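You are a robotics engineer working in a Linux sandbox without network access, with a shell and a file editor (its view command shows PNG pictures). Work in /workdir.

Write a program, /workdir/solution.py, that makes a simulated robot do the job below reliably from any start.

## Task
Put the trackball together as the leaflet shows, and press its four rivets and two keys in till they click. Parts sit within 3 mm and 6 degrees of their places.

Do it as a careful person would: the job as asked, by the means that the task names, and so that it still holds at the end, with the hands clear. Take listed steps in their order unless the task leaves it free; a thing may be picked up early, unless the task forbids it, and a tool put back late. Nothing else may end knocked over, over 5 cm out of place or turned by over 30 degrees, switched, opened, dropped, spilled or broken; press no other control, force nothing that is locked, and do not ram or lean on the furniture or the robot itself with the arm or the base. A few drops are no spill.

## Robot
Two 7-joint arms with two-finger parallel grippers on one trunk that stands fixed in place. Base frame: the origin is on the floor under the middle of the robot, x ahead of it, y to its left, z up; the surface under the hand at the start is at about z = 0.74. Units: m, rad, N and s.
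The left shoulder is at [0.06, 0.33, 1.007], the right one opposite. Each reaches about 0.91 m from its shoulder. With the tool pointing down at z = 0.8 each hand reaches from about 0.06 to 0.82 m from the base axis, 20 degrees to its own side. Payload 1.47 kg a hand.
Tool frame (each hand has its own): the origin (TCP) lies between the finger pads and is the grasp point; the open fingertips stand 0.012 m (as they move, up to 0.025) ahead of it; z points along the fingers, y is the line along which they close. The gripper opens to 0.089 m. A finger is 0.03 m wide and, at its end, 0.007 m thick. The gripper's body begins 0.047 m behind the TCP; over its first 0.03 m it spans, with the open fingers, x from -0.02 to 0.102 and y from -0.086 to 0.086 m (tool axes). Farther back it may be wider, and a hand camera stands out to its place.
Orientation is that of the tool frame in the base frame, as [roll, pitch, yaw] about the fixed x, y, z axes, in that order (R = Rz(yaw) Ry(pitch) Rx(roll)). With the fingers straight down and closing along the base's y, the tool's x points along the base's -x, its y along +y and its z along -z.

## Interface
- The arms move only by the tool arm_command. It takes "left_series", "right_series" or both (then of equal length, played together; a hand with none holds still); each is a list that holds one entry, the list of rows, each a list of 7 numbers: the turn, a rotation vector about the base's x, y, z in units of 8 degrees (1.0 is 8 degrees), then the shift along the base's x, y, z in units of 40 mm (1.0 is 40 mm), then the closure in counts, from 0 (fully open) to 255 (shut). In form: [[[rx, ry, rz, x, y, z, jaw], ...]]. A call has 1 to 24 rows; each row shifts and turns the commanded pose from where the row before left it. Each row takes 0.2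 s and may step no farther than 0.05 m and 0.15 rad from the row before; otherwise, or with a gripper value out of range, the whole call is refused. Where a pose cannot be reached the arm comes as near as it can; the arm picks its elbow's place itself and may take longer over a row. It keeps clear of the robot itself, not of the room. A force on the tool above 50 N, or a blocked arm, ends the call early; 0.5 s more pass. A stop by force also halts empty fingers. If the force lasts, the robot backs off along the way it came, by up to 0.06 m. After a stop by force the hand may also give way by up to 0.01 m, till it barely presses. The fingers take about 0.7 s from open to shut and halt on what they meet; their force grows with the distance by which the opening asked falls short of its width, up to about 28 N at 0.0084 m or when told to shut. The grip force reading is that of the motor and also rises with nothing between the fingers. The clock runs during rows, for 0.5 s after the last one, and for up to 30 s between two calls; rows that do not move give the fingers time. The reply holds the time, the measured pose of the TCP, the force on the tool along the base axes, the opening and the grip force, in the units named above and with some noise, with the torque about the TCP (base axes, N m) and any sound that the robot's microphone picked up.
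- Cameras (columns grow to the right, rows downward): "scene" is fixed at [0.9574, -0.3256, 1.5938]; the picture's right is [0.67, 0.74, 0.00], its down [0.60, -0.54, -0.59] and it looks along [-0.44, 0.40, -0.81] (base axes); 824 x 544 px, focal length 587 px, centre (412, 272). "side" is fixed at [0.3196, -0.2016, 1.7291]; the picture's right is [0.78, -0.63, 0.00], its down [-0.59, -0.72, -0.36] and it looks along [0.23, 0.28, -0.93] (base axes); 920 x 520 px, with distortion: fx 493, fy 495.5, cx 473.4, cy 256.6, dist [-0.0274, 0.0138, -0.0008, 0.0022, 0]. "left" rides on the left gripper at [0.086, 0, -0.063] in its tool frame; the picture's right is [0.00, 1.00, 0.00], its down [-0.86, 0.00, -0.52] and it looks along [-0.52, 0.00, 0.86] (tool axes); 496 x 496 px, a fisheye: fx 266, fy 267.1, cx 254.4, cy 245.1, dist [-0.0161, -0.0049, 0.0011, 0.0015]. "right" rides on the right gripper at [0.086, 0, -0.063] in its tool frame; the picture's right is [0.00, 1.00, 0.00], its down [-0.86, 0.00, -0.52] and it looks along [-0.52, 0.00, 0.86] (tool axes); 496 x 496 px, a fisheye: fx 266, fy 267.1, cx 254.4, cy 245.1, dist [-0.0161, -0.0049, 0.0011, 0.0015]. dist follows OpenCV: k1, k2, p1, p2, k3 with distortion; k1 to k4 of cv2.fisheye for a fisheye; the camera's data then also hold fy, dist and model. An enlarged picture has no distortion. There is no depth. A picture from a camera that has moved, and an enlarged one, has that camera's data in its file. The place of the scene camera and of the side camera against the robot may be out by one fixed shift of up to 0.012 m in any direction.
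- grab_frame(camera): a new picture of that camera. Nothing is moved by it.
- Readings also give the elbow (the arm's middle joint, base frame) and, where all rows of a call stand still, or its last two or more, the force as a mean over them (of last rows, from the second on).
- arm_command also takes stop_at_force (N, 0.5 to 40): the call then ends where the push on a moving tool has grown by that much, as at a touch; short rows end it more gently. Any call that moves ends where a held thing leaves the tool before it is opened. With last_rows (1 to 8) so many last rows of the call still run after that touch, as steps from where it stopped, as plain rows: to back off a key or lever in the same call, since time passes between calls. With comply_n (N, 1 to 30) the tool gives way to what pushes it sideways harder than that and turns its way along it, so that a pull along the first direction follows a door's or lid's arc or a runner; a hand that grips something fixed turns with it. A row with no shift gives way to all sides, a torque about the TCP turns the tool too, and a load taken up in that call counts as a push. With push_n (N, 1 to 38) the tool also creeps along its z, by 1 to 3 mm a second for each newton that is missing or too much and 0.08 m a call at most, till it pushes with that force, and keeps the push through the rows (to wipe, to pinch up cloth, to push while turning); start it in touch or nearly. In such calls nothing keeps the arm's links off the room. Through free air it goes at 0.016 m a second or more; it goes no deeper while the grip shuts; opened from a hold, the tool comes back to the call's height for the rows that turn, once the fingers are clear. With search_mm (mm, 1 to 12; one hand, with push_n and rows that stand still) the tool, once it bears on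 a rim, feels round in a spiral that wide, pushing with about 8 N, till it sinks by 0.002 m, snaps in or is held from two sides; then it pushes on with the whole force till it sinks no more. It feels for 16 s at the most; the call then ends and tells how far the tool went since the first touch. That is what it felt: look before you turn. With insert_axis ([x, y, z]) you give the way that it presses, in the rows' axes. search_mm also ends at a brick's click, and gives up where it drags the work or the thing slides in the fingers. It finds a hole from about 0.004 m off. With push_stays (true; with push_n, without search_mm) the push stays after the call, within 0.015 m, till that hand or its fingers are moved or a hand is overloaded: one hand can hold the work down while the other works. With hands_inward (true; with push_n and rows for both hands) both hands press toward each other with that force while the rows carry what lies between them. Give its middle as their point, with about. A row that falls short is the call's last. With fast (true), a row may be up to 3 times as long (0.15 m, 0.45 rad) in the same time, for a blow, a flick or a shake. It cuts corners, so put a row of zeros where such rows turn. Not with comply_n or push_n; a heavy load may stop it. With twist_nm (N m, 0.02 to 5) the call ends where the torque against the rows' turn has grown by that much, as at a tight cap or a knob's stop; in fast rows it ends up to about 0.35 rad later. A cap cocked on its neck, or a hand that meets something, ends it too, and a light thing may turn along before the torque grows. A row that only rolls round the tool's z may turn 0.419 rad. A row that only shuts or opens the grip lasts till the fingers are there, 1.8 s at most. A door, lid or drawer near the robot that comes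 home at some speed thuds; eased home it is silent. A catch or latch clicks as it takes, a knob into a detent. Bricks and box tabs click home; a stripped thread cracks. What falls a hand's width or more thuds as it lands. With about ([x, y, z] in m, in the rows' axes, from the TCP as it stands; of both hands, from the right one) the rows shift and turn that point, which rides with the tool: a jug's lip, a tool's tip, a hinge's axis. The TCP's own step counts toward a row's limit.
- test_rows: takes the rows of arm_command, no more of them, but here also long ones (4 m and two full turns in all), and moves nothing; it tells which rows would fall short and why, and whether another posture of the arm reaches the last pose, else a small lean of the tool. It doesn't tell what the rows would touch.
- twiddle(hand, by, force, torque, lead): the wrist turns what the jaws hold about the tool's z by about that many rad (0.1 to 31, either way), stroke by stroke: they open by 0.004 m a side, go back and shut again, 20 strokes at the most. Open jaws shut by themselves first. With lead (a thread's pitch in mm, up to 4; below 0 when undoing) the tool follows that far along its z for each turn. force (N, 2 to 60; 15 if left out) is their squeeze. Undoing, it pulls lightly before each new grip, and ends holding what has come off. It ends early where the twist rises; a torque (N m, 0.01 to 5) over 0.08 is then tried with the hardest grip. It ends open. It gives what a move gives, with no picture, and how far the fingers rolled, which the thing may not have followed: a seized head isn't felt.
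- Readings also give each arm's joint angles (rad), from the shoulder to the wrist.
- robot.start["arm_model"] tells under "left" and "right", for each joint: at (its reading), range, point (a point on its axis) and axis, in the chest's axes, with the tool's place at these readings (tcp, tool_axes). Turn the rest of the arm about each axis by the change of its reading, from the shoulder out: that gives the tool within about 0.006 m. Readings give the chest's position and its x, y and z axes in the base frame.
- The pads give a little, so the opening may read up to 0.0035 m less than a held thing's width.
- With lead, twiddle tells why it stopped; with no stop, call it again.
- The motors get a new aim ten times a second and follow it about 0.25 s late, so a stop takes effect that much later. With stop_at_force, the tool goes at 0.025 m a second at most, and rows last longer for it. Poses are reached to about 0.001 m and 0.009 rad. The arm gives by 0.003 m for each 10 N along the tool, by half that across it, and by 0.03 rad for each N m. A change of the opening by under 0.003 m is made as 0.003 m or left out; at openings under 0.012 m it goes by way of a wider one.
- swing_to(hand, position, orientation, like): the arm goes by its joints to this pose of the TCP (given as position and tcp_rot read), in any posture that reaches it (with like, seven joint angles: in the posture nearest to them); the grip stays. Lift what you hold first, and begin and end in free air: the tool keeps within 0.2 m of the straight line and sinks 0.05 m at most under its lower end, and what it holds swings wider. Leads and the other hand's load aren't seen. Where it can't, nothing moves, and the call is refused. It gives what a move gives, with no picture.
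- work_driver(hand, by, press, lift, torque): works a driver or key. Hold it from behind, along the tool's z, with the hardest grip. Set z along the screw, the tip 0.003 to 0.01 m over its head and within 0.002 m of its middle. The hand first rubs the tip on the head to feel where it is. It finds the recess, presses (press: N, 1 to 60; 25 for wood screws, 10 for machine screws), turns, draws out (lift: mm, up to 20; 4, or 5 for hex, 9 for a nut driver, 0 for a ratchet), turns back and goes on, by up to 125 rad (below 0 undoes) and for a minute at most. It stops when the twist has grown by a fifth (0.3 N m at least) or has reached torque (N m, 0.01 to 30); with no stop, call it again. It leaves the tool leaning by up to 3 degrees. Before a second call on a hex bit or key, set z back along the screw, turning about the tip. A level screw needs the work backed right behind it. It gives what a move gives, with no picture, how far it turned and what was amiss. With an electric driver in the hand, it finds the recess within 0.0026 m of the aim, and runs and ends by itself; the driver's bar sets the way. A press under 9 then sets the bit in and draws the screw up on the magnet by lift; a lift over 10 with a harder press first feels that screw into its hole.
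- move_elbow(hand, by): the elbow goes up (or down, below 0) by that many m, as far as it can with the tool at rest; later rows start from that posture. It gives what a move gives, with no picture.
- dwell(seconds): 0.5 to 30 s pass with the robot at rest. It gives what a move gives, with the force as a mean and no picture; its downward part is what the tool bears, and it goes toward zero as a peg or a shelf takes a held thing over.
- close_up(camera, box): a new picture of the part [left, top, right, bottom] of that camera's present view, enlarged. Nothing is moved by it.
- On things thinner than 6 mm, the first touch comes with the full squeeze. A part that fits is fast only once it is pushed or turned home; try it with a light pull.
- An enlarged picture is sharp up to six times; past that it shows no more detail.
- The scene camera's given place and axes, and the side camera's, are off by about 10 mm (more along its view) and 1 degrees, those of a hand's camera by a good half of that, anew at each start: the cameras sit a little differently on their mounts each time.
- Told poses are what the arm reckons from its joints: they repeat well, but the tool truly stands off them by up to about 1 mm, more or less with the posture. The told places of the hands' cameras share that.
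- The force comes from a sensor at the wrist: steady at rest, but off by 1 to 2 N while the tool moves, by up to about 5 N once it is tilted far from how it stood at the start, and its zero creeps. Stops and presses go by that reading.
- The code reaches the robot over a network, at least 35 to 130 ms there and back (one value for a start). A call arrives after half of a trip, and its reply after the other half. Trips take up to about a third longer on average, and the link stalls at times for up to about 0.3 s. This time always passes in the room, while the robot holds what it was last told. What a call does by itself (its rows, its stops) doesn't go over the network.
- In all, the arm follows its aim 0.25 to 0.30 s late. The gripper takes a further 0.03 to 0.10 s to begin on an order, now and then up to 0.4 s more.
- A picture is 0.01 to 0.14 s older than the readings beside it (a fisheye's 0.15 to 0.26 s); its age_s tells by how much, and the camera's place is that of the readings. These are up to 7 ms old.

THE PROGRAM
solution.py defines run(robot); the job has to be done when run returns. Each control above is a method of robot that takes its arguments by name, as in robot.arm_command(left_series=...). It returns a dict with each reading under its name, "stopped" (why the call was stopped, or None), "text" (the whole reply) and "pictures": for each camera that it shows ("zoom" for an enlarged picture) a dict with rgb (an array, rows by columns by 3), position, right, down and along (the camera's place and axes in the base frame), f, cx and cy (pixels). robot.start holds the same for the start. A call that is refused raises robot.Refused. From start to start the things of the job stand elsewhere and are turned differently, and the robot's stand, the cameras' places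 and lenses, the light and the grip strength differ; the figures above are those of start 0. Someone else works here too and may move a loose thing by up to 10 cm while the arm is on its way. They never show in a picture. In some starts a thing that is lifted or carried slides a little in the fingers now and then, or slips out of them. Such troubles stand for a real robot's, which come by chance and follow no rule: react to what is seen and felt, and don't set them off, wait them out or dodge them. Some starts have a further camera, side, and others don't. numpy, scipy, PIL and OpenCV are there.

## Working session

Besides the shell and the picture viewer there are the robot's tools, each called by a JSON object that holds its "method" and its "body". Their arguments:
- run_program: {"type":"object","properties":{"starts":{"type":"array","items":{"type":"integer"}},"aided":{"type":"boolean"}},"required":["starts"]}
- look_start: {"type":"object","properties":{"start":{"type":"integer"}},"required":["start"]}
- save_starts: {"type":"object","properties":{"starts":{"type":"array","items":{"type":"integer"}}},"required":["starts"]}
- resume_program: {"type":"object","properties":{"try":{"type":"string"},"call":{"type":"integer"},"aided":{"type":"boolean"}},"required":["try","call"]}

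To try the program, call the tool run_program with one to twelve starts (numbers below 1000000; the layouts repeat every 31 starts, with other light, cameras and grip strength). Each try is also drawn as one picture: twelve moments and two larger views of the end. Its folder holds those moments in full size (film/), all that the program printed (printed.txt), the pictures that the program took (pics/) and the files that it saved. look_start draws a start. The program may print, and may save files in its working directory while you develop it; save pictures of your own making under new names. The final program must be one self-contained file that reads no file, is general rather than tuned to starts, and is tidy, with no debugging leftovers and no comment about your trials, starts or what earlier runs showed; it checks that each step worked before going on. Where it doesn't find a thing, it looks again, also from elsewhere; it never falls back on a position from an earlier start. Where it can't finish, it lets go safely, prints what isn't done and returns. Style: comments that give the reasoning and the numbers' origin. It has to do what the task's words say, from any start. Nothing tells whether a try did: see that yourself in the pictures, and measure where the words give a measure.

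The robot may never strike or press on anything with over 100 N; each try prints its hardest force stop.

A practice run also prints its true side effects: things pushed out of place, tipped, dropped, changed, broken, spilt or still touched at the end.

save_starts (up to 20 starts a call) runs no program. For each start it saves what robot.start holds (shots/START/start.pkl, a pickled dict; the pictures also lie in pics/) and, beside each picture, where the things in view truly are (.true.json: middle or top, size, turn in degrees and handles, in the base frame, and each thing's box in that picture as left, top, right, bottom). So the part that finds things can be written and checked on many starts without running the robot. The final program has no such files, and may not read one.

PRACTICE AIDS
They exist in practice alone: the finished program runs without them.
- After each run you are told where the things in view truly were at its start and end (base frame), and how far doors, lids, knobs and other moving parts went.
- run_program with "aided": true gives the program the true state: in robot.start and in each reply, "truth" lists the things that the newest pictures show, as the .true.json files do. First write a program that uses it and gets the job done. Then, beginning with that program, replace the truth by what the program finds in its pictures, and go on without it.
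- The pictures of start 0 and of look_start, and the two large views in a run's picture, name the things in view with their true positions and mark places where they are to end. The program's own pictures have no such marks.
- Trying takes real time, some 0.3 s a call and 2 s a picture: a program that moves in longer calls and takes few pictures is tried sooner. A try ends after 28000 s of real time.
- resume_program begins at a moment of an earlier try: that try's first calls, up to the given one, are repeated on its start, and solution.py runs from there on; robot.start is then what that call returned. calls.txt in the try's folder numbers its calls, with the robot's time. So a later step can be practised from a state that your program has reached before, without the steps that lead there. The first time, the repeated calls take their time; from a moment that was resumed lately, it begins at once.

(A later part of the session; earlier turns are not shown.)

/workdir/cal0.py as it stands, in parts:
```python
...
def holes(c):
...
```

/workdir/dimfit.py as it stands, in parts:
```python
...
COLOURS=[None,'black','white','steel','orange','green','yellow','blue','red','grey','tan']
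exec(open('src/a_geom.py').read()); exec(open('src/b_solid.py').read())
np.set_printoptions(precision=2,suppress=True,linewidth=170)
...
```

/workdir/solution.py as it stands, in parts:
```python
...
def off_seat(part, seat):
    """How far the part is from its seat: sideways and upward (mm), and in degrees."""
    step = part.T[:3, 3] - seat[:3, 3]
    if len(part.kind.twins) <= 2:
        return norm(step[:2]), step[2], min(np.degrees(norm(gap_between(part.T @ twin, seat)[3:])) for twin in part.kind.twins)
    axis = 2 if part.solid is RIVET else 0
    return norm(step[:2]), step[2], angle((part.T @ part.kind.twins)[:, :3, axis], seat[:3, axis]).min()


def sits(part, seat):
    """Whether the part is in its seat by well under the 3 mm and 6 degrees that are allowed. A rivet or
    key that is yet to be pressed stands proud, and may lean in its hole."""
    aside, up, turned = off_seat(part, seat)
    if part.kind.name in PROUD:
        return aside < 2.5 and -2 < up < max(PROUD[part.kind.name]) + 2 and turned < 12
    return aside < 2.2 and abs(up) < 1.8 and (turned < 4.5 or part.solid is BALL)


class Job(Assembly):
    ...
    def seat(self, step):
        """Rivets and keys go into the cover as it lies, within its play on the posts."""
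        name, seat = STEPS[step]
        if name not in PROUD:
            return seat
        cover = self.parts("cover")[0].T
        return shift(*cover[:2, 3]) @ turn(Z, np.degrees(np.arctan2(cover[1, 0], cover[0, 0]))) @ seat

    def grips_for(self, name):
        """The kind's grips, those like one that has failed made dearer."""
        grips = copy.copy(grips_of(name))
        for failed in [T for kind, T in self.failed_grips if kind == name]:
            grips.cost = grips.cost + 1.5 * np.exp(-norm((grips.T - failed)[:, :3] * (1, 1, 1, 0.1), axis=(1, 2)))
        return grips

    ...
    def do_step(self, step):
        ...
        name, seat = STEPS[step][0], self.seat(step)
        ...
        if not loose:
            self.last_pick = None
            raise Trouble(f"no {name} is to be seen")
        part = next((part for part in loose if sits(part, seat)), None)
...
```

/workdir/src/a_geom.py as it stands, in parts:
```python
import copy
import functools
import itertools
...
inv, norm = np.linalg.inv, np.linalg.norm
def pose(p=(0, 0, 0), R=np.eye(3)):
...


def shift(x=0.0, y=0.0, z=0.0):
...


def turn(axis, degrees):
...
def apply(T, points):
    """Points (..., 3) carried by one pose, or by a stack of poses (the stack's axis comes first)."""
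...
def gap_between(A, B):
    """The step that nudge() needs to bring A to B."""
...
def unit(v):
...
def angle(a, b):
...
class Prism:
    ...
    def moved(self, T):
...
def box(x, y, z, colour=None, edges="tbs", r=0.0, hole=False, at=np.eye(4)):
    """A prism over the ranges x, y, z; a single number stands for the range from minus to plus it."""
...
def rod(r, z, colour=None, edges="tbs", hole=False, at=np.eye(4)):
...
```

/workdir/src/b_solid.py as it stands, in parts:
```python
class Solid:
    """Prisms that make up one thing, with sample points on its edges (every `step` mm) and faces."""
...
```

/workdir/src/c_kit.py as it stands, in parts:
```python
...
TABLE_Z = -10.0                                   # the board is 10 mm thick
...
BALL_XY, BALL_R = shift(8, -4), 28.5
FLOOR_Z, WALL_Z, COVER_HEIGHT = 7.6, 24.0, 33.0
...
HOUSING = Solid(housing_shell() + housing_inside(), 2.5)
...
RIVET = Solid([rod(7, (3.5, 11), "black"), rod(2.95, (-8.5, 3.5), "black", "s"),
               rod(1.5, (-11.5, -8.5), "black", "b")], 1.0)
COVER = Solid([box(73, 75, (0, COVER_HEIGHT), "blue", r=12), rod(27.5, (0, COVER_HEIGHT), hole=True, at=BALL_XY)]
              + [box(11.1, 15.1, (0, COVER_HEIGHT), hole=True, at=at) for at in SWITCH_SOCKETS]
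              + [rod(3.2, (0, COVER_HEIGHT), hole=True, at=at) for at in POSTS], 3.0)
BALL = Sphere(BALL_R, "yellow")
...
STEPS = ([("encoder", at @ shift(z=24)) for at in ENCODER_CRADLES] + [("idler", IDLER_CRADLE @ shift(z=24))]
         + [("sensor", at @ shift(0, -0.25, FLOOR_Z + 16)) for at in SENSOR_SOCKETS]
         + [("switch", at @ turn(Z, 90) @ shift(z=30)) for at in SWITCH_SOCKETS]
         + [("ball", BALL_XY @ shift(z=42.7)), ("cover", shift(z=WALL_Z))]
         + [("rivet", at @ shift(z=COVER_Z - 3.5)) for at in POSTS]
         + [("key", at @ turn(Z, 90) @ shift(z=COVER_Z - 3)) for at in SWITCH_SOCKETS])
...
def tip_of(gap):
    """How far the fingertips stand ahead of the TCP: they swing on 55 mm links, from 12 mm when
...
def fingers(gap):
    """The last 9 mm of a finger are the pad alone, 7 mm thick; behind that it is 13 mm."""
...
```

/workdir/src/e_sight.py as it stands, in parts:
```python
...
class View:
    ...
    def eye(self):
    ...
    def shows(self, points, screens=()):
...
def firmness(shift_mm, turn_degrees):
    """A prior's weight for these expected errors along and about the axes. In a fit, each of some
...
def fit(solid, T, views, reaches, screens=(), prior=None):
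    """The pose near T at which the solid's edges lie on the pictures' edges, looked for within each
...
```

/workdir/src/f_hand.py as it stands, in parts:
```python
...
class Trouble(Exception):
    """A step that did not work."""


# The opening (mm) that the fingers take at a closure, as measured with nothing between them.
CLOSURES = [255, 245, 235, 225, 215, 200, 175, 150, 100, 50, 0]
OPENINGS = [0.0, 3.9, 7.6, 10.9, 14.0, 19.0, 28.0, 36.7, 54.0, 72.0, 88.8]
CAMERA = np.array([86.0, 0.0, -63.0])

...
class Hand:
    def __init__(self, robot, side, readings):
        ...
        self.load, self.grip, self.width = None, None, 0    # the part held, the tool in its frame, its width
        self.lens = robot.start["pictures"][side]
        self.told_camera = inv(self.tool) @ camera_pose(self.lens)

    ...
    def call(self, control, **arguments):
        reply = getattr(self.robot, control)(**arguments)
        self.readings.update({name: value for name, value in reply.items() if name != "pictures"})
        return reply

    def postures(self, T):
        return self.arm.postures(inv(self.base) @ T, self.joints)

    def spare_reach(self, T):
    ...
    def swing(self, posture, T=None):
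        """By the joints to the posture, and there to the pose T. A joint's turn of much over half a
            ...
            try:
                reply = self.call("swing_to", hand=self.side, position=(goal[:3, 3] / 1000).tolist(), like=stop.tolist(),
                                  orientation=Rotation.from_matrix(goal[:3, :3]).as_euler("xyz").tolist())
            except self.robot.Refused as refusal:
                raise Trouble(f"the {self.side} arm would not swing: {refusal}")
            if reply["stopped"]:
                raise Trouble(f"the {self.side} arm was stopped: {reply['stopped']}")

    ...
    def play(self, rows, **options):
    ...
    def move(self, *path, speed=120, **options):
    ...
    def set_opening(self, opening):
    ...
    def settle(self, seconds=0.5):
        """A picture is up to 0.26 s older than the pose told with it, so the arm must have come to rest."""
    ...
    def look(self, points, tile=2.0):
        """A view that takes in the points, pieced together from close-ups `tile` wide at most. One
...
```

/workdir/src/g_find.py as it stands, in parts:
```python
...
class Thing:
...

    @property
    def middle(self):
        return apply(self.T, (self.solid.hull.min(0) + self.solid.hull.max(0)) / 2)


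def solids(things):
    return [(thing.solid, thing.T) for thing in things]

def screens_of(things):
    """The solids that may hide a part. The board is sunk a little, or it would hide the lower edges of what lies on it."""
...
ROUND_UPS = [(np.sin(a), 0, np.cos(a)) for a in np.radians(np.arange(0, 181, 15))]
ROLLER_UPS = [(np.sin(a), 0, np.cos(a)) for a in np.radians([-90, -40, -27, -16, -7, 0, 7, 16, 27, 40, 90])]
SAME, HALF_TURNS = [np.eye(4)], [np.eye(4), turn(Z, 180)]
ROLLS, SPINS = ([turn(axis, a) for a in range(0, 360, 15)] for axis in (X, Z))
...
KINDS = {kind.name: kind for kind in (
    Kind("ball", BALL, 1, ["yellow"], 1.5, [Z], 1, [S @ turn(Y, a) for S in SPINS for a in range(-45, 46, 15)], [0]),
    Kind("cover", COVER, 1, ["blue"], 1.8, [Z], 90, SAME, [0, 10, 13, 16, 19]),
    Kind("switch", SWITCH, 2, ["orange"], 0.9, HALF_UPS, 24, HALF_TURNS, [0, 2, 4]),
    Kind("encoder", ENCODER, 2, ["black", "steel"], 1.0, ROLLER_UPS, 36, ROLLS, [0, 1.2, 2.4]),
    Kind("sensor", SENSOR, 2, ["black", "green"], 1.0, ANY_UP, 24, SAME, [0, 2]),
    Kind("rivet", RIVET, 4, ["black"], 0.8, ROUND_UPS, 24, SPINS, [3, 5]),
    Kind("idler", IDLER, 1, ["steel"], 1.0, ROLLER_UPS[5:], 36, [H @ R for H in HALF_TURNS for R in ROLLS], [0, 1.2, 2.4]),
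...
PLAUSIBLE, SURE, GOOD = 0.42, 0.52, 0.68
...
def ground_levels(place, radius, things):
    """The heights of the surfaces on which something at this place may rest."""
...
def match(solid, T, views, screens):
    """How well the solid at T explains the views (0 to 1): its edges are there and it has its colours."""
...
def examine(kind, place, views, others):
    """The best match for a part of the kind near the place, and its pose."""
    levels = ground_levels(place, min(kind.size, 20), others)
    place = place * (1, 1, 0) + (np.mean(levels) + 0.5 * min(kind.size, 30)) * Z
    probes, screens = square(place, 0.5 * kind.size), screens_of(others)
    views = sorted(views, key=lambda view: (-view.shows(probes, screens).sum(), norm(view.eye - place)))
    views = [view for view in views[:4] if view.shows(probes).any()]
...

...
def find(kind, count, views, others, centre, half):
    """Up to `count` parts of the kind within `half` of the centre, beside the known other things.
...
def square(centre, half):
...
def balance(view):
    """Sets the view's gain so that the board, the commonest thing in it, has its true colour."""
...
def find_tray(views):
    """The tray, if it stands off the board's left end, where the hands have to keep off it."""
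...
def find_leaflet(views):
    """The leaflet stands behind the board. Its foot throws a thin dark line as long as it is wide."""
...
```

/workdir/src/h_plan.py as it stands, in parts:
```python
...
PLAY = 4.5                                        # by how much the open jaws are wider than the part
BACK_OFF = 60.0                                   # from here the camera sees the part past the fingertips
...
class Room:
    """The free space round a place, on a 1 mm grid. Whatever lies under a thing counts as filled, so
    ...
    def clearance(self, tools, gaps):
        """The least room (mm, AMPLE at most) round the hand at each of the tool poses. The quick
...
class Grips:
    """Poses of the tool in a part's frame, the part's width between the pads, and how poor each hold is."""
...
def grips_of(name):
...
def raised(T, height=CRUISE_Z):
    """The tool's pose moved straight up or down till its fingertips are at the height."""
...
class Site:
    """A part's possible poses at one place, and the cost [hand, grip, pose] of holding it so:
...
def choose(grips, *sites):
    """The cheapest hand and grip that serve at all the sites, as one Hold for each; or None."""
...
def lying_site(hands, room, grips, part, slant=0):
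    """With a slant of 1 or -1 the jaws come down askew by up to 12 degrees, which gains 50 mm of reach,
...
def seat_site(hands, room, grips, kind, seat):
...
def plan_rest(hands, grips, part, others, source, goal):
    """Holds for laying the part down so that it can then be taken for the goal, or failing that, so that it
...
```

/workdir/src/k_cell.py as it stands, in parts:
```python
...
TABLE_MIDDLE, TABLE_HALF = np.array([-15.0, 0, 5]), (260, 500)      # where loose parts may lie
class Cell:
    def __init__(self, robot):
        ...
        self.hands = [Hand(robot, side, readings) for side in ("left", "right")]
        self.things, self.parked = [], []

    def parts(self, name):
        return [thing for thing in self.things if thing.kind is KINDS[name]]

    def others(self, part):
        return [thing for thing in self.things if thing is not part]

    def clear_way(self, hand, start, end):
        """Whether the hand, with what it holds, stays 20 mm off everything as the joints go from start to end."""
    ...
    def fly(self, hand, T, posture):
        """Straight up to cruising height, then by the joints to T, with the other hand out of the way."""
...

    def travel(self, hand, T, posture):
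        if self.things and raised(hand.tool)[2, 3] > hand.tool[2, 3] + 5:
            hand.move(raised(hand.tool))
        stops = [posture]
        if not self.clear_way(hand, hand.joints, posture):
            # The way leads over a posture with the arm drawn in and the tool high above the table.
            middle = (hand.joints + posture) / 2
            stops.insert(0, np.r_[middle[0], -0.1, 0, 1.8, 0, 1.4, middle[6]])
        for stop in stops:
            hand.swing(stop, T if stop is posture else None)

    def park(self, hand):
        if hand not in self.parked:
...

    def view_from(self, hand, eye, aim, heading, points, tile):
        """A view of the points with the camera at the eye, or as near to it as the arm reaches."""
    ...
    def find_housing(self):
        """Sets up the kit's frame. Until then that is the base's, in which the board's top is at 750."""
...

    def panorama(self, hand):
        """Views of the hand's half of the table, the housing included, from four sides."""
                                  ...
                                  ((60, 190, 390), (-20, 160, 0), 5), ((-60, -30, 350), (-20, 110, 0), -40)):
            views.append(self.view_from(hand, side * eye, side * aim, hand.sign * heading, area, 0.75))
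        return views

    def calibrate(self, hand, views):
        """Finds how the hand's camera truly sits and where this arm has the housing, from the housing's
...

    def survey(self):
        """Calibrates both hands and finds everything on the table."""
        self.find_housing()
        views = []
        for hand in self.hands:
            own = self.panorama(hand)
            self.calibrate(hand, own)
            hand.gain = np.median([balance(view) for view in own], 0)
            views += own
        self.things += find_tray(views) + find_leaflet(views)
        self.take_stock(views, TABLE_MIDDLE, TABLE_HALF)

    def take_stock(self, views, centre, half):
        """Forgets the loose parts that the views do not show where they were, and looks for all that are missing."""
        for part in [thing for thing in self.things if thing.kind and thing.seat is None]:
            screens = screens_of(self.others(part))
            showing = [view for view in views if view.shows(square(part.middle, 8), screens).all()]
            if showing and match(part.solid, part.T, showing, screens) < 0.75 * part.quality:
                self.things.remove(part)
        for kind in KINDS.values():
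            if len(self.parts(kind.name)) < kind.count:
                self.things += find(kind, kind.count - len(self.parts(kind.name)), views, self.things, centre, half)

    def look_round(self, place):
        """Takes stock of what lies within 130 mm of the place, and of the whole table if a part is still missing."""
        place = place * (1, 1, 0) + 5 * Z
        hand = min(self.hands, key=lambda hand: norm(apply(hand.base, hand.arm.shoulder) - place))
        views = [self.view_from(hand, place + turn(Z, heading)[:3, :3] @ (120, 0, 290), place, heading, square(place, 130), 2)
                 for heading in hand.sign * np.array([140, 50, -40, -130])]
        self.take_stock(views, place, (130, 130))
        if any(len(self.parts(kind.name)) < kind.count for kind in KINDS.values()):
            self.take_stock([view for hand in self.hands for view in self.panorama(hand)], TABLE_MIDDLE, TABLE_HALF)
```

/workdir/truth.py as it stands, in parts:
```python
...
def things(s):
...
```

View /workdir/v/m0.png

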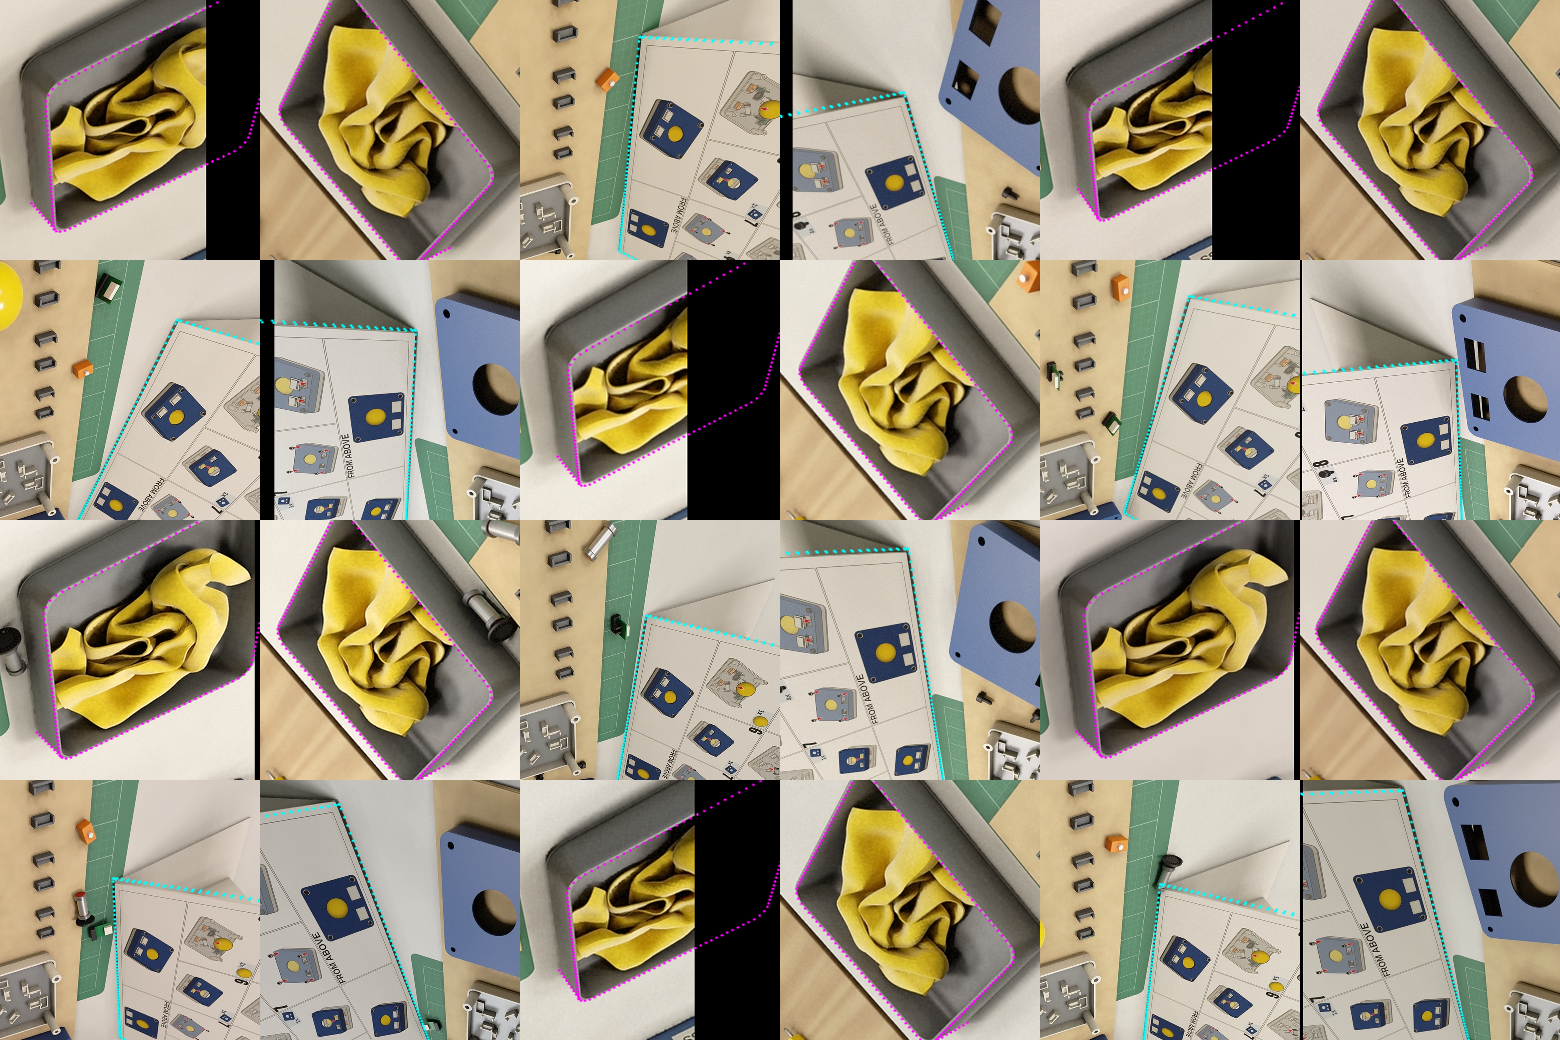

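```bash
cd /workdir; python3 - <<'E'
p='src/c_kit.py'; s=open(p).read()
s=s.replace('''COVER = Solid([box(73, 75, (0, COVER_HEIGHT), "blue", r=12), rod(27.5, (0, COVER_HEIGHT), hole=True, at=BALL_XY)]
''','''COVER = Solid([box(73, 75, (0, COVER_HEIGHT), "blue", r=12), rod(27.5, (0, COVER_HEIGHT), hole=True, at=BALL_XY),
               box(70, 72, (3 - COVER_HEIGHT, 0), edges="", r=9, hole=True, at=turn(X, 180))]
''')
open(p,'w').write(s)

p='src/g_find.py'; s=open(p).read()
s=s.replace('''ROLLER_UPS = ''','''TILTED_UPS = [Z] + [turn(Z, a)[:3, :3] @ (0.18, 0, 1) for a in range(0, 360, 60)]
ROLLER_UPS = ''')
s=s.replace('["blue"], 1.8, [Z], 90,','["blue"], 1.8, TILTED_UPS, 90,')
s=s.replace('SPINS, [3, 5]),','SPINS, [3, 5, 7]),')
s=s.replace('''    levels = ground_levels(place, min(kind.size, 20), others)
''','''    levels = ground_levels(place, min(kind.size, 20), others)
    if kind.solid is COVER and norm(place[:2]) < 140:
        levels = [0, 12, WALL_Z, 34, 44, 54]          # it may rest on the housing's wall or posts, or half on them
''')
open(p,'w').write(s)

p='src/f_hand.py'; s=open(p).read()
s=s.replace('''        self.lens = robot''','''        self.sounds = []                          # what was heard during this hand's calls
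        self.lens = robot''')
s=s.replace('''        reply = getattr(self.robot, control)(**arguments)
        self.readings.update({name: value for name, value in reply.items() if name != "pictures"})
''','''        try:
            reply = getattr(self.robot, control)(**arguments)
        except self.robot.Refused as refusal:
            raise Refusal(f"the {self.side} hand's {control} was refused: {refusal}")
        self.readings.update({name: value for name, value in reply.items() if name != "pictures"})
        self.sounds += [reply["heard"]] if reply.get("heard") else []
''')
s=s.replace('''    """A step that did not work."""

''','''    """A step that did not work."""


class Refusal(Trouble):
    """A call that the robot did not take; nothing has moved."""

''')
s=s.replace('''            try:
                reply = self.call("swing_to", hand=self.side, position=(goal[:3, 3] / 1000).tolist(), like=stop.tolist(),
                                  orientation=Rotation.from_matrix(goal[:3, :3]).as_euler("xyz").tolist())
            except self.robot.Refused as refusal:
                raise Trouble(f"the {self.side} arm would not swing: {refusal}")
''','''            reply = self.call("swing_to", hand=self.side, position=(goal[:3, 3] / 1000).tolist(), like=stop.tolist(),
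                              orientation=Rotation.from_matrix(goal[:3, :3]).as_euler("xyz").tolist())
''')
s=s.replace('''    @property
    def joints''','''    @property
    def held(self):
        """The pose of the part in the fingers."""
        return self.tool @ inv(self.grip)

    @property
    def joints''')
open(p,'w').write(s)

p='src/k_cell.py'; s=open(p).read()
s=s.replace('''        self.things, self.parked = [], []
''','''        self.things, self.parked = [], []
        self.searches = 0                         # each new search looks from somewhat elsewhere
''')
s=s.replace('''    def others(self, part):''','''    def loose(self):
        return [thing for thing in self.things if thing.kind and thing.seat is None]

    def others(self, part):''')
i=s.index('    def travel'); j=s.index('    def park')
s=s[:i]+'''    def travel(self, hand, T, posture):
        if self.things and raised(hand.tool)[2, 3] > hand.tool[2, 3] + 5:
            hand.move(raised(hand.tool))
        if self.clear_way(hand, hand.joints, posture):
            with contextlib.suppress(Refusal):
                return hand.swing(posture, T)
        # The way leads over postures with the arm drawn in and the tool high above the table.
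        for end in (hand.joints, posture):
            hand.swing(np.r_[end[0] + end[2] / 2, -0.1, 0, 1.8, 0, 1.4, end[6]])
        hand.swing(posture, T)

'''+s[j:]
s=s.replace('''            views.append(self.view_from(hand, side * eye, side * aim, hand.sign * heading, area, 0.75))
''','''            eye = side * eye + self.variation() * unit(np.cross(side * aim - side * eye, Z))
            views.append(self.view_from(hand, eye, side * aim, hand.sign * heading, area, 0.75))
''')
s=s.replace('''    def panorama(self, hand):''','''    def variation(self):
        """By how many mm a panorama's viewpoints, or degrees those round a place, are moved aside this time."""
        return (0, 45, -45, 22, -22)[self.searches % 5]

    def panorama(self, hand):''')
i=s.index('    def survey')
s=s[:i]+'''    def survey(self):
        """Calibrates both hands and finds everything on the table."""
        self.find_housing()
        views = []
        for hand in self.hands:
            own = self.panorama(hand)
            self.calibrate(hand, own)
            hand.gain = np.median([balance(view) for view in own], 0)
            views += own
        self.things += find_tray(views) + find_leaflet(views)
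        self.take_stock(views, TABLE_MIDDLE, TABLE_HALF)

    def take_stock(self, views, centre, half):
        """Forgets the loose parts within `half` of the centre that the views do not clearly show where
        they were, and looks there for all that are missing."""
        for part in self.loose():
            screens = screens_of(self.others(part))
            showing = [view for view in views if view.shows(square(part.middle, 8), screens).all()]
            if showing and (np.abs(part.middle - centre)[:2] < half).all():
                if match(part.solid, part.T, showing, screens) < max(0.8 * part.quality, SURE):
                    self.things.remove(part)
        for kind in KINDS.values():
            if len(self.parts(kind.name)) < kind.count:
                self.things += find(kind, kind.count - len(self.parts(kind.name)), views, self.things, centre, half)

    def views_round(self, hand, place, half, headings):
        """Views of all within `half` mm of the place, from about 25 degrees off the vertical."""
        return [self.view_from(hand, place + half * turn(Z, heading)[:3, :3] @ (1, 0, 2.2), place, heading, square(place, half), 2)
                for heading in hand.sign * np.array(headings)]

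    def look_round(self, place):
        """Takes stock within 130 mm of the place, which is farther than anyone else moves a part, and of
        the whole table if a part is still missing or doubtful."""
        place = np.clip(place, TABLE_MIDDLE - (*TABLE_HALF, 0), TABLE_MIDDLE + (*TABLE_HALF, 0))
        hand = min(self.hands, key=lambda hand: norm(apply(hand.base, hand.arm.shoulder) - place))
        self.take_stock(self.views_round(hand, place, 130, self.variation() + np.array([120, 35, -50, -140])), place, (130, 130))
        if sum(thing.quality > SURE for thing in self.things if thing.kind) < len(STEPS):
            self.take_stock([view for hand in self.hands for view in self.panorama(hand)], TABLE_MIDDLE, TABLE_HALF)
        self.searches += 1
'''
open(p,'w').write(s)
p='src/a_geom.py'; s=open(p).read()
s=s.replace('import copy\n','import contextlib\nimport copy\n'); open(p,'w').write(s)
E
cat > src/m_work.py <<'E'


# ----------------------------------------------------------------------------------------------
# The work: taking a part, laying it down another way, putting it in and pressing it home.
# ----------------------------------------------------------------------------------------------

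HOVER = 38.0                                      # over its seat, every part clears all that is in the housing
GUARD_N, TOUCH_N = 6.0, 4.0                       # well above the 1 to 2 N by which a moving tool's reading errs
FINE = (2.5, 2, 1.5, 1, 0.7, 0.5)                 # how far (mm) a close fit looks for edges, round by round
PUSH_FITS = ("rivet", "key")


class Assembly(Cell):
    def lower(self, hand, T):
        """Down to T: quickly while the fingertips are over the tallest thing, the ball, then feeling its way."""
        over = raised(T, 115 if hand.load else 80)
        if T[2, 3] < over[2, 3] < hand.tool[2, 3] and hand.move(over)["stopped"]:
            raise Trouble("the hand was stopped on its way down")
        if hand.move(T, speed=25, stop_at_force=GUARD_N)["stopped"] and norm(hand.tool[:3, 3] - T[:3, 3]) > 2:
            raise Trouble("the hand met something on its way down")

    def take(self, part, hold):
        """Looks at the part from close by, and picks it up if it still lies there."""
        hand, back = hold.hand, hold.tool @ shift(z=-BACK_OFF)
        self.fly(hand, raised(back), hold.posture)
        hand.set_opening(hold.width + PLAY)
        self.lower(hand, back)
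        hand.settle()
        view, screens = hand.look(apply(part.T, part.solid.hull), 1.0), screens_of(self.others(part))
        T = fit(part.solid, part.T, [view], FINE[:5], screens, (part.T, firmness(0.5, 1.5)))
        off = norm(apply(T, part.solid.hull) - apply(part.T, part.solid.hull), axis=1).max()
        if off > 3.5 or match(part.solid, T, [view], screens) < max(0.7 * part.quality, PLAUSIBLE):
            self.things.remove(part)
            raise Trouble(f"the {part.kind.name} is not where it was")
        aim = T @ inv(part.T) @ hold.tool
        self.lower(hand, aim)
        hand.set_opening(0)
        hand.load, hand.grip, hand.width = part, hold.grip @ inv(aim) @ hand.tool, hold.width
        self.check_load(hand)
        hand.move(shift(z=20) @ hand.tool, speed=50)
        hand.move(raised(hand.tool))
        self.check_load(hand)

    def check_load(self, hand, roughly=False):
        """The opening may read 3.5 mm under the width of what is held."""
        if hand.gap < 1.2 or not (roughly or hand.width - 4 < hand.gap < hand.width + 3):
            raise Trouble(f"the {hand.load.kind.name} is not rightly in the fingers")

    def measure_grip(self, hand, view):
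        """Finds the part between the pads. These square it up, but it may have slid or swivelled on them."""
        solid, tool, expected = hand.load.solid, hand.tool, hand.held
        axes, pivot = np.kron(np.eye(2), tool[:3, :3]), tool @ shift(z=tip_of(hand.gap) - 4)
        aside = unit(np.cross(tool[:3, 1], expected[:3, 3] - view.eye))
        results = []
        for slide, swivel in itertools.product((0, -3, 3, -6, 6, -9, 9), (0, -12, 12)):
            T = pose(slide * aside) @ pivot @ turn(Y, swivel) @ inv(pivot) @ expected
            T = fit(solid, T, [view], FINE, (), (T, axes @ firmness(0.7 + abs(slide) / 3, (0.5, 5, 0.5)) @ axes.T))
            results.append((match(solid, T, [view], ()) - 0.004 * abs(slide) - 0.002 * abs(swivel), T))
        quality, T = max(results, key=lambda result: result[0])
        if quality < PLAUSIBLE:
            raise Trouble(f"the {hand.load.kind.name} cannot be made out in the fingers")
        hand.grip = inv(T) @ tool

    def register(self, view, screens=()):
        """The shift that brings the housing, or its cover once that is on, to where this view shows it.
        It cancels what the arm and its camera are off by in this posture."""
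        base = next((cover for cover in self.parts("cover") if cover.seat is not None), self.things[0])
        screens = solids(thing for thing in self.others(base) if thing.kind and thing is not self.load()) + list(screens)
        prior = firmness(0.7, 0.05) if base.solid is HOUSING else firmness((1.5, 1.5, 0.5), (0.1, 0.1, 0.5))
        return fit(base.solid, base.T, [view], FINE, screens, (base.T, prior)) @ inv(base.T)

    def load(self):
        return self.hands[0].load or self.hands[1].load

    def let_go(self, hand, away):
        """Opens the jaws just enough, and draws back by the step `away`."""
        hand.set_opening(max(hand.width, hand.gap) + PLAY)
        hand.load = None
        hand.move(pose(away) @ hand.tool, speed=40)

    def lay_down(self, hold):
        """Lets the part go once it, or a finger, touches down."""
        hand, part = hold.hand, hold.hand.load
        self.fly(hand, raised(hold.tool), hold.posture)
        self.check_load(hand, roughly=True)
        self.lower(hand, shift(z=20) @ hold.tool)
        hand.move(shift(z=-0.7) @ hold.tool, speed=15, stop_at_force=TOUCH_N)
        self.check_load(hand, roughly=True)
        self.let_go(hand, -30 * hand.tool[:3, 2])
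        part.T = hold.pose

    def put_in(self, hold, seat):
        """Sets the held part into its seat. It is let go only once it is down; else it is lifted and aimed anew."""
        hand, part, over_seat = hold.hand, hold.hand.load, False
        for _ in range(4):
            if not over_seat:
                self.fly(hand, raised(hold.tool), hold.posture)
            self.lower(hand, shift(z=HOVER + seat[2, 3] - hold.pose[2, 3]) @ hold.tool)
            self.check_load(hand)
            hand.settle()
            view = hand.look(np.vstack([apply(hand.held, part.solid.hull), square(seat[:3, 3], 30)]), 1.0)
            self.measure_grip(hand, view)
            tool = hold.pose @ hand.grip
            over_seat = hold.room.clearance(tool[None], np.array([hand.width + PLAY]))[0] > 0 and hand.spare_reach(tool) > 3
            if over_seat and self.feel_in(hand, self.register(view, [(part.solid, hand.held)]) @ tool):
                self.let_go(hand, 20 * Z)
                part.T = seat
                return
            if not over_seat:
                grips = Grips([(hand.grip, hand.width, 0)])
                holds = choose(grips, seat_site([hand], hold.room, grips, part.kind, seat))
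                if not holds:
                    break
                hold = holds[0]
        raise Trouble(f"the {part.kind.name} would not go in as it was held")

    def feel_in(self, hand, target):
        """Lowers the tool to the target, and tells whether it got there. If not, it rises again."""
        over = shift(z=hand.tool[2, 3] - target[2, 3] - 4) @ target
        hand.move(over, speed=25, stop_at_force=GUARD_N)
        hand.move(target, speed=15, stop_at_force=TOUCH_N)
        self.check_load(hand)
        if 1.5 < hand.tool[2, 3] - target[2, 3] < 15:
            # It bears on the rim of its seat, whose play is no more than the arm's steps of half a millimetre.
            hand.play([[0] * 6 + [hand.closure]] * 2, push_n=8, search_mm=3, insert_axis=(-hand.base[2, :3]).tolist())
            self.check_load(hand)
        down = hand.tool[2, 3] - target[2, 3] < 1.5
        if not down:
            hand.move(shift(z=over[2, 3] - hand.tool[2, 3]) @ hand.tool, speed=40)
        return down

    def press(self, part, force):
        """Presses a rivet or key straight down with the shut fingertips, and tells whether it clicked."""
        top = pose(apply(part.T, part.solid.hull[:, 2].max() * Z))
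        # A leaning tool presses with the edge of its tips.
        grips = Grips([(turn(Y, 180 + pitch) @ shift(15 * np.sign(pitch), 0, -tip_of(0.0)), 0.0, abs(pitch) / 10)
                       for pitch in range(-50, 51, 10)])
        holds = choose(grips, Site(self.hands, Room(self.others(part), top[:3, 3]), grips, top @ np.array(SPINS), False))
        if not holds:
            raise Trouble(f"the {part.kind.name} cannot be reached to press it")
        hand, tool = holds[0].hand, holds[0].tool
        self.fly(hand, raised(tool), holds[0].posture)
        hand.set_opening(0)
        self.lower(hand, shift(z=6) @ tool)
        hand.sounds.clear()
        # The arm gives by 0.3 mm for each newton, so the stroke is aimed that far, and 6 mm more, below the top.
        hand.move(shift(z=-6 - 0.3 * force) @ tool, speed=8, stop_at_force=force)
        hand.move(shift(z=25) @ hand.tool, speed=40)
        return clicked(hand.sounds)


def clicked(sounds):
    return any(word in sound for sound in sounds for word in ("snap", "click"))
E
cat > src/n_job.py <<'E'


# ----------------------------------------------------------------------------------------------
# The job: the leaflet's steps in their order, each checked, and tried again if it did not work.
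# ----------------------------------------------------------------------------------------------

TRIES = 12                                        # moves toward one step, before the job is given up
PRESSES_N = (22, 30, 38)                          # push fits take 6 to 30 N; the gentlest press comes first
# All rivets go in before the first is pressed, so that the cover can still shift to line up its holes.
TASKS = [(verb, step) for name in dict(STEPS) for verb in ("put in", "press")[:1 + (name in PUSH_FITS)]
         for step in range(len(STEPS)) if STEPS[step][0] == name]


def off_seat(part, seat):
    """How far the part is from its seat: sideways and upward (mm), and in degrees."""
    step = part.T[:3, 3] - seat[:3, 3]
    if len(part.kind.twins) <= 2:
        return norm(step[:2]), step[2], min(np.degrees(norm(gap_between(part.T @ twin, seat)[3:])) for twin in part.kind.twins)
    axis = 2 if part.solid is RIVET else 0
    return norm(step[:2]), step[2], angle((part.T @ part.kind.twins)[:, :3, axis], seat[:3, axis]).min()


def sits(part, seat):
    """Whether the part is in its seat by well under the 3 mm and 6 degrees that are allowed. A rivet or
    key that is yet to be pressed stands proud, and may lean in its hole."""
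    aside, up, turned = off_seat(part, seat)
    if part.kind.name in PUSH_FITS:
        return aside < 2.5 and -2 < up < 5 and turned < 10
    return aside < 2.2 and abs(up) < 1.8 and (turned < 4.5 or part.solid is BALL)


def on_housing(thing):
    return np.abs(thing.middle[:2]).max() < 75


class Job(Assembly):
    def __init__(self, robot):
        super().__init__(robot)
        self.placed, self.pressed = {}, set()     # the parts that sit, by their steps; those that have clicked
        self.last_pick, self.failed_grips = None, []
        self.focus = np.zeros(3)                  # where the work is, and so where to look if it goes wrong

    def left_to_do(self):
        return [(verb, step) for verb, step in TASKS
                if step not in self.placed or verb == "press" and self.placed[step] not in self.pressed]

    def seat(self, step):
        """Rivets and keys go into the cover as it lies, within its play on the posts."""
        name, seat = STEPS[step]
        if name not in PUSH_FITS:
            return seat
        cover = self.parts("cover")[0].T
        return shift(*cover[:2, 3]) @ turn(Z, np.degrees(np.arctan2(cover[1, 0], cover[0, 0]))) @ seat

    def grips_for(self, name):
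        """The kind's grips, those like one that has failed made dearer."""
        grips = copy.copy(grips_of(name))
        for failed in [T for kind, T in self.failed_grips if kind == name]:
            grips.cost = grips.cost + 1.5 * np.exp(-norm((grips.T - failed)[:, :3] * (1, 1, 1, 0.1), axis=(1, 2)))
        return grips

    def source(self, part, grips, slant=0):
        return lying_site(self.hands, Room(self.others(part), part.middle), grips, part, slant)

    def pick(self, part, hold):
        self.last_pick, self.focus = (part, hold), part.middle
        self.take(part, hold)

    def shift_part(self, part, holds):
        self.pick(part, holds[0])
        self.lay_down(holds[1])

    def place(self, step):
        """One move toward the step: it puts a part in, or lays it down better, or clears another away."""
        name, seat = STEPS[step][0], self.seat(step)
        loose = [part for part in self.parts(name) if part.seat is None]
        if not loose:
            raise Trouble(f"no {name} is to be seen")
        for part in loose:
            if sits(part, seat):
                part.seat, self.placed[step] = seat, part
                return
        if self.clear_away(sorted((thing for thing in self.loose() if on_housing(thing) and thing not in loose),
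                                  key=lambda thing: -thing.middle[2])):
            return
        grips, plans = self.grips_for(name), []
        for part in loose:
            if not plans or norm(part.middle[:2]) < 130 or norm(plans[-1][0].middle[:2]) < 130:
                goal = seat_site(self.hands, Room(self.others(part), seat[:3, 3]), grips, part.kind, seat)
            source = self.source(part, grips)
            plans.append((part, source, goal, choose(grips, source, goal)))
        direct = [(part, holds) for part, _, _, holds in plans if holds]
        if not direct:
            return self.rearrange(plans, grips)
        # A part that lies in the housing or on the cover is in the way of the others.
        part, (here, there) = min(direct, key=lambda plan: plan[1][0].cost + plan[1][1].cost - 20 * on_housing(plan[0]))
        self.pick(part, here)
        there.hand.sounds.clear()
        self.put_in(there, seat)
        part.seat, self.placed[step] = seat, part
        if clicked(there.hand.sounds):
            self.pressed.add(part)
        self.audit(there.hand)

    def rearrange(self, plans, grips):
        for slant, (part, source, goal, _) in itertools.product((0, 1, -1), plans):
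            source = self.source(part, grips, slant) if slant else source
            holds = choose(grips, source) and plan_rest(self.hands, grips, part, self.others(part), source, goal)
            if holds:
                return self.shift_part(part, holds)
        stuck = plans[0][0]
        apart = {thing: norm(thing.middle - stuck.middle) - thing.kind.size for thing in self.loose() if thing is not stuck}
        if not self.clear_away(sorted((thing for thing in apart if apart[thing] < 90), key=apart.get)):
            self.focus = stuck.middle
            self.things.remove(stuck)
            raise Trouble(f"the {stuck.kind.name} cannot be gripped where it seems to lie")

    def clear_away(self, parts):
        """Lays the first of the parts that can be gripped down elsewhere, and tells whether there was one."""
        for part in parts:
            grips = self.grips_for(part.kind.name)
            holds = plan_rest(self.hands, grips, part, self.others(part), self.source(part, grips), None)
            if holds:
                self.shift_part(part, holds)
                return True
        return False

    def audit(self, hand):
        """Looks at the housing from three sides, and checks that all that has been put in, as far as it
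        shows, sits in its place. What does not counts as loose again, and so do the ball and cover over it."""
        self.focus = np.zeros(3)
        views = self.views_round(hand, 30 * Z, 95, (135, 35, -75))
        cover = [part for part in self.placed.values() if part.solid is COVER]
        for part in cover:
            part.T = fit(COVER, part.T, views, (5, 4, 3) + FINE[:4], screens_of(self.others(part)))
        for view in views:
            view.T = inv(self.register(view)) @ view.T
        wrong = []
        for step, part in list(self.placed.items()):
            if cover and part.kind.name not in PUSH_FITS + ("cover",):
                continue
            seat, screens = self.seat(step), screens_of(self.others(part))
            part.T = fit(part.solid, part.T, views, (3,) + FINE[:5], screens, (part.T, firmness(2, 4)))
            part.quality = match(part.solid, part.T, views, screens)
            if part.quality < PLAUSIBLE or not sits(part, seat):
                wrong.append(step)
        if wrong:
            names = ", ".join(STEPS[step][0] for step in wrong)
            for step in [step for step in self.placed if step in wrong or step > min(wrong) and STEPS[step][0] == "ball"]:
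                self.placed.pop(step).seat = None
            raise Trouble(f"not in its place: {names}")

    def press_home(self, step, tried):
        part = self.placed[step]
        if tried:
            self.audit(self.hands[tried % 2])
        if not self.press(part, PRESSES_N[min(tried, len(PRESSES_N) - 1)]):
            raise Trouble(f"the {part.kind.name} did not click")
        self.pressed.add(part)

    def free_hands(self):
        """Puts what a hand still holds back where it was taken from, or failing that straight down."""
        for hand in [hand for hand in self.hands if hand.load]:
            self.things.remove(hand.load)
            hold = self.last_pick[1]
            with contextlib.suppress(Trouble):
                if hand.gap > 1.2 and norm(hand.tool[:3, 3] - hold.tool[:3, 3]) > 5:
                    self.lay_down(hold)
            self.focus = apply(hand.tool, 20 * Z)
            if hand.load:
                if hand.gap > 1.2:
                    hand.move(raised(hand.tool, TABLE_Z), speed=25, stop_at_force=TOUCH_N)
                self.let_go(hand, 20 * Z)

    def assemble(self):
        tries, lost = dict.fromkeys(TASKS, 0), False
        while self.left_to_do() and tries[self.left_to_do()[0]] < TRIES:
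            verb, step = task = self.left_to_do()[0]
            tries[task], self.last_pick = tries[task] + 1, None
            try:
                if lost:
                    self.look_round(self.focus)
                    lost = False
                if verb == "press":
                    self.press_home(step, tries[task] - 1)
                else:
                    self.place(step)
                if not self.left_to_do():
                    self.audit(self.hands[0])
            except Trouble as trouble:
                print(f"Step {step + 1}, {verb} the {STEPS[step][0]}: {trouble}.")
                if self.last_pick:
                    self.failed_grips.append((self.last_pick[0].kind.name, self.last_pick[1].grip))
                self.free_hands()
                lost = bool(self.loose()) or len(self.placed) < len(STEPS)
E
cat > src/p_run.py <<'E'


def run(robot):
    job = Job(robot)
    for job.searches in range(3):
        try:
            job.survey()
        except Trouble as trouble:
            print(f"Looking over the table: {trouble}.")
        else:
            job.assemble()
            break
    for hand in job.hands:
        with contextlib.suppress(Trouble):
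            job.park(hand)
    left = [f"{verb} the {STEPS[step][0]} (step {step + 1})" for verb, step in job.left_to_do()]
    print(f"Not done: {'; '.join(left)}." if left else "The trackball is together, and its rivets and keys have clicked.")
E
grep -n "BALL\b" src/h_plan.py | head
```

```text
(no output)
```

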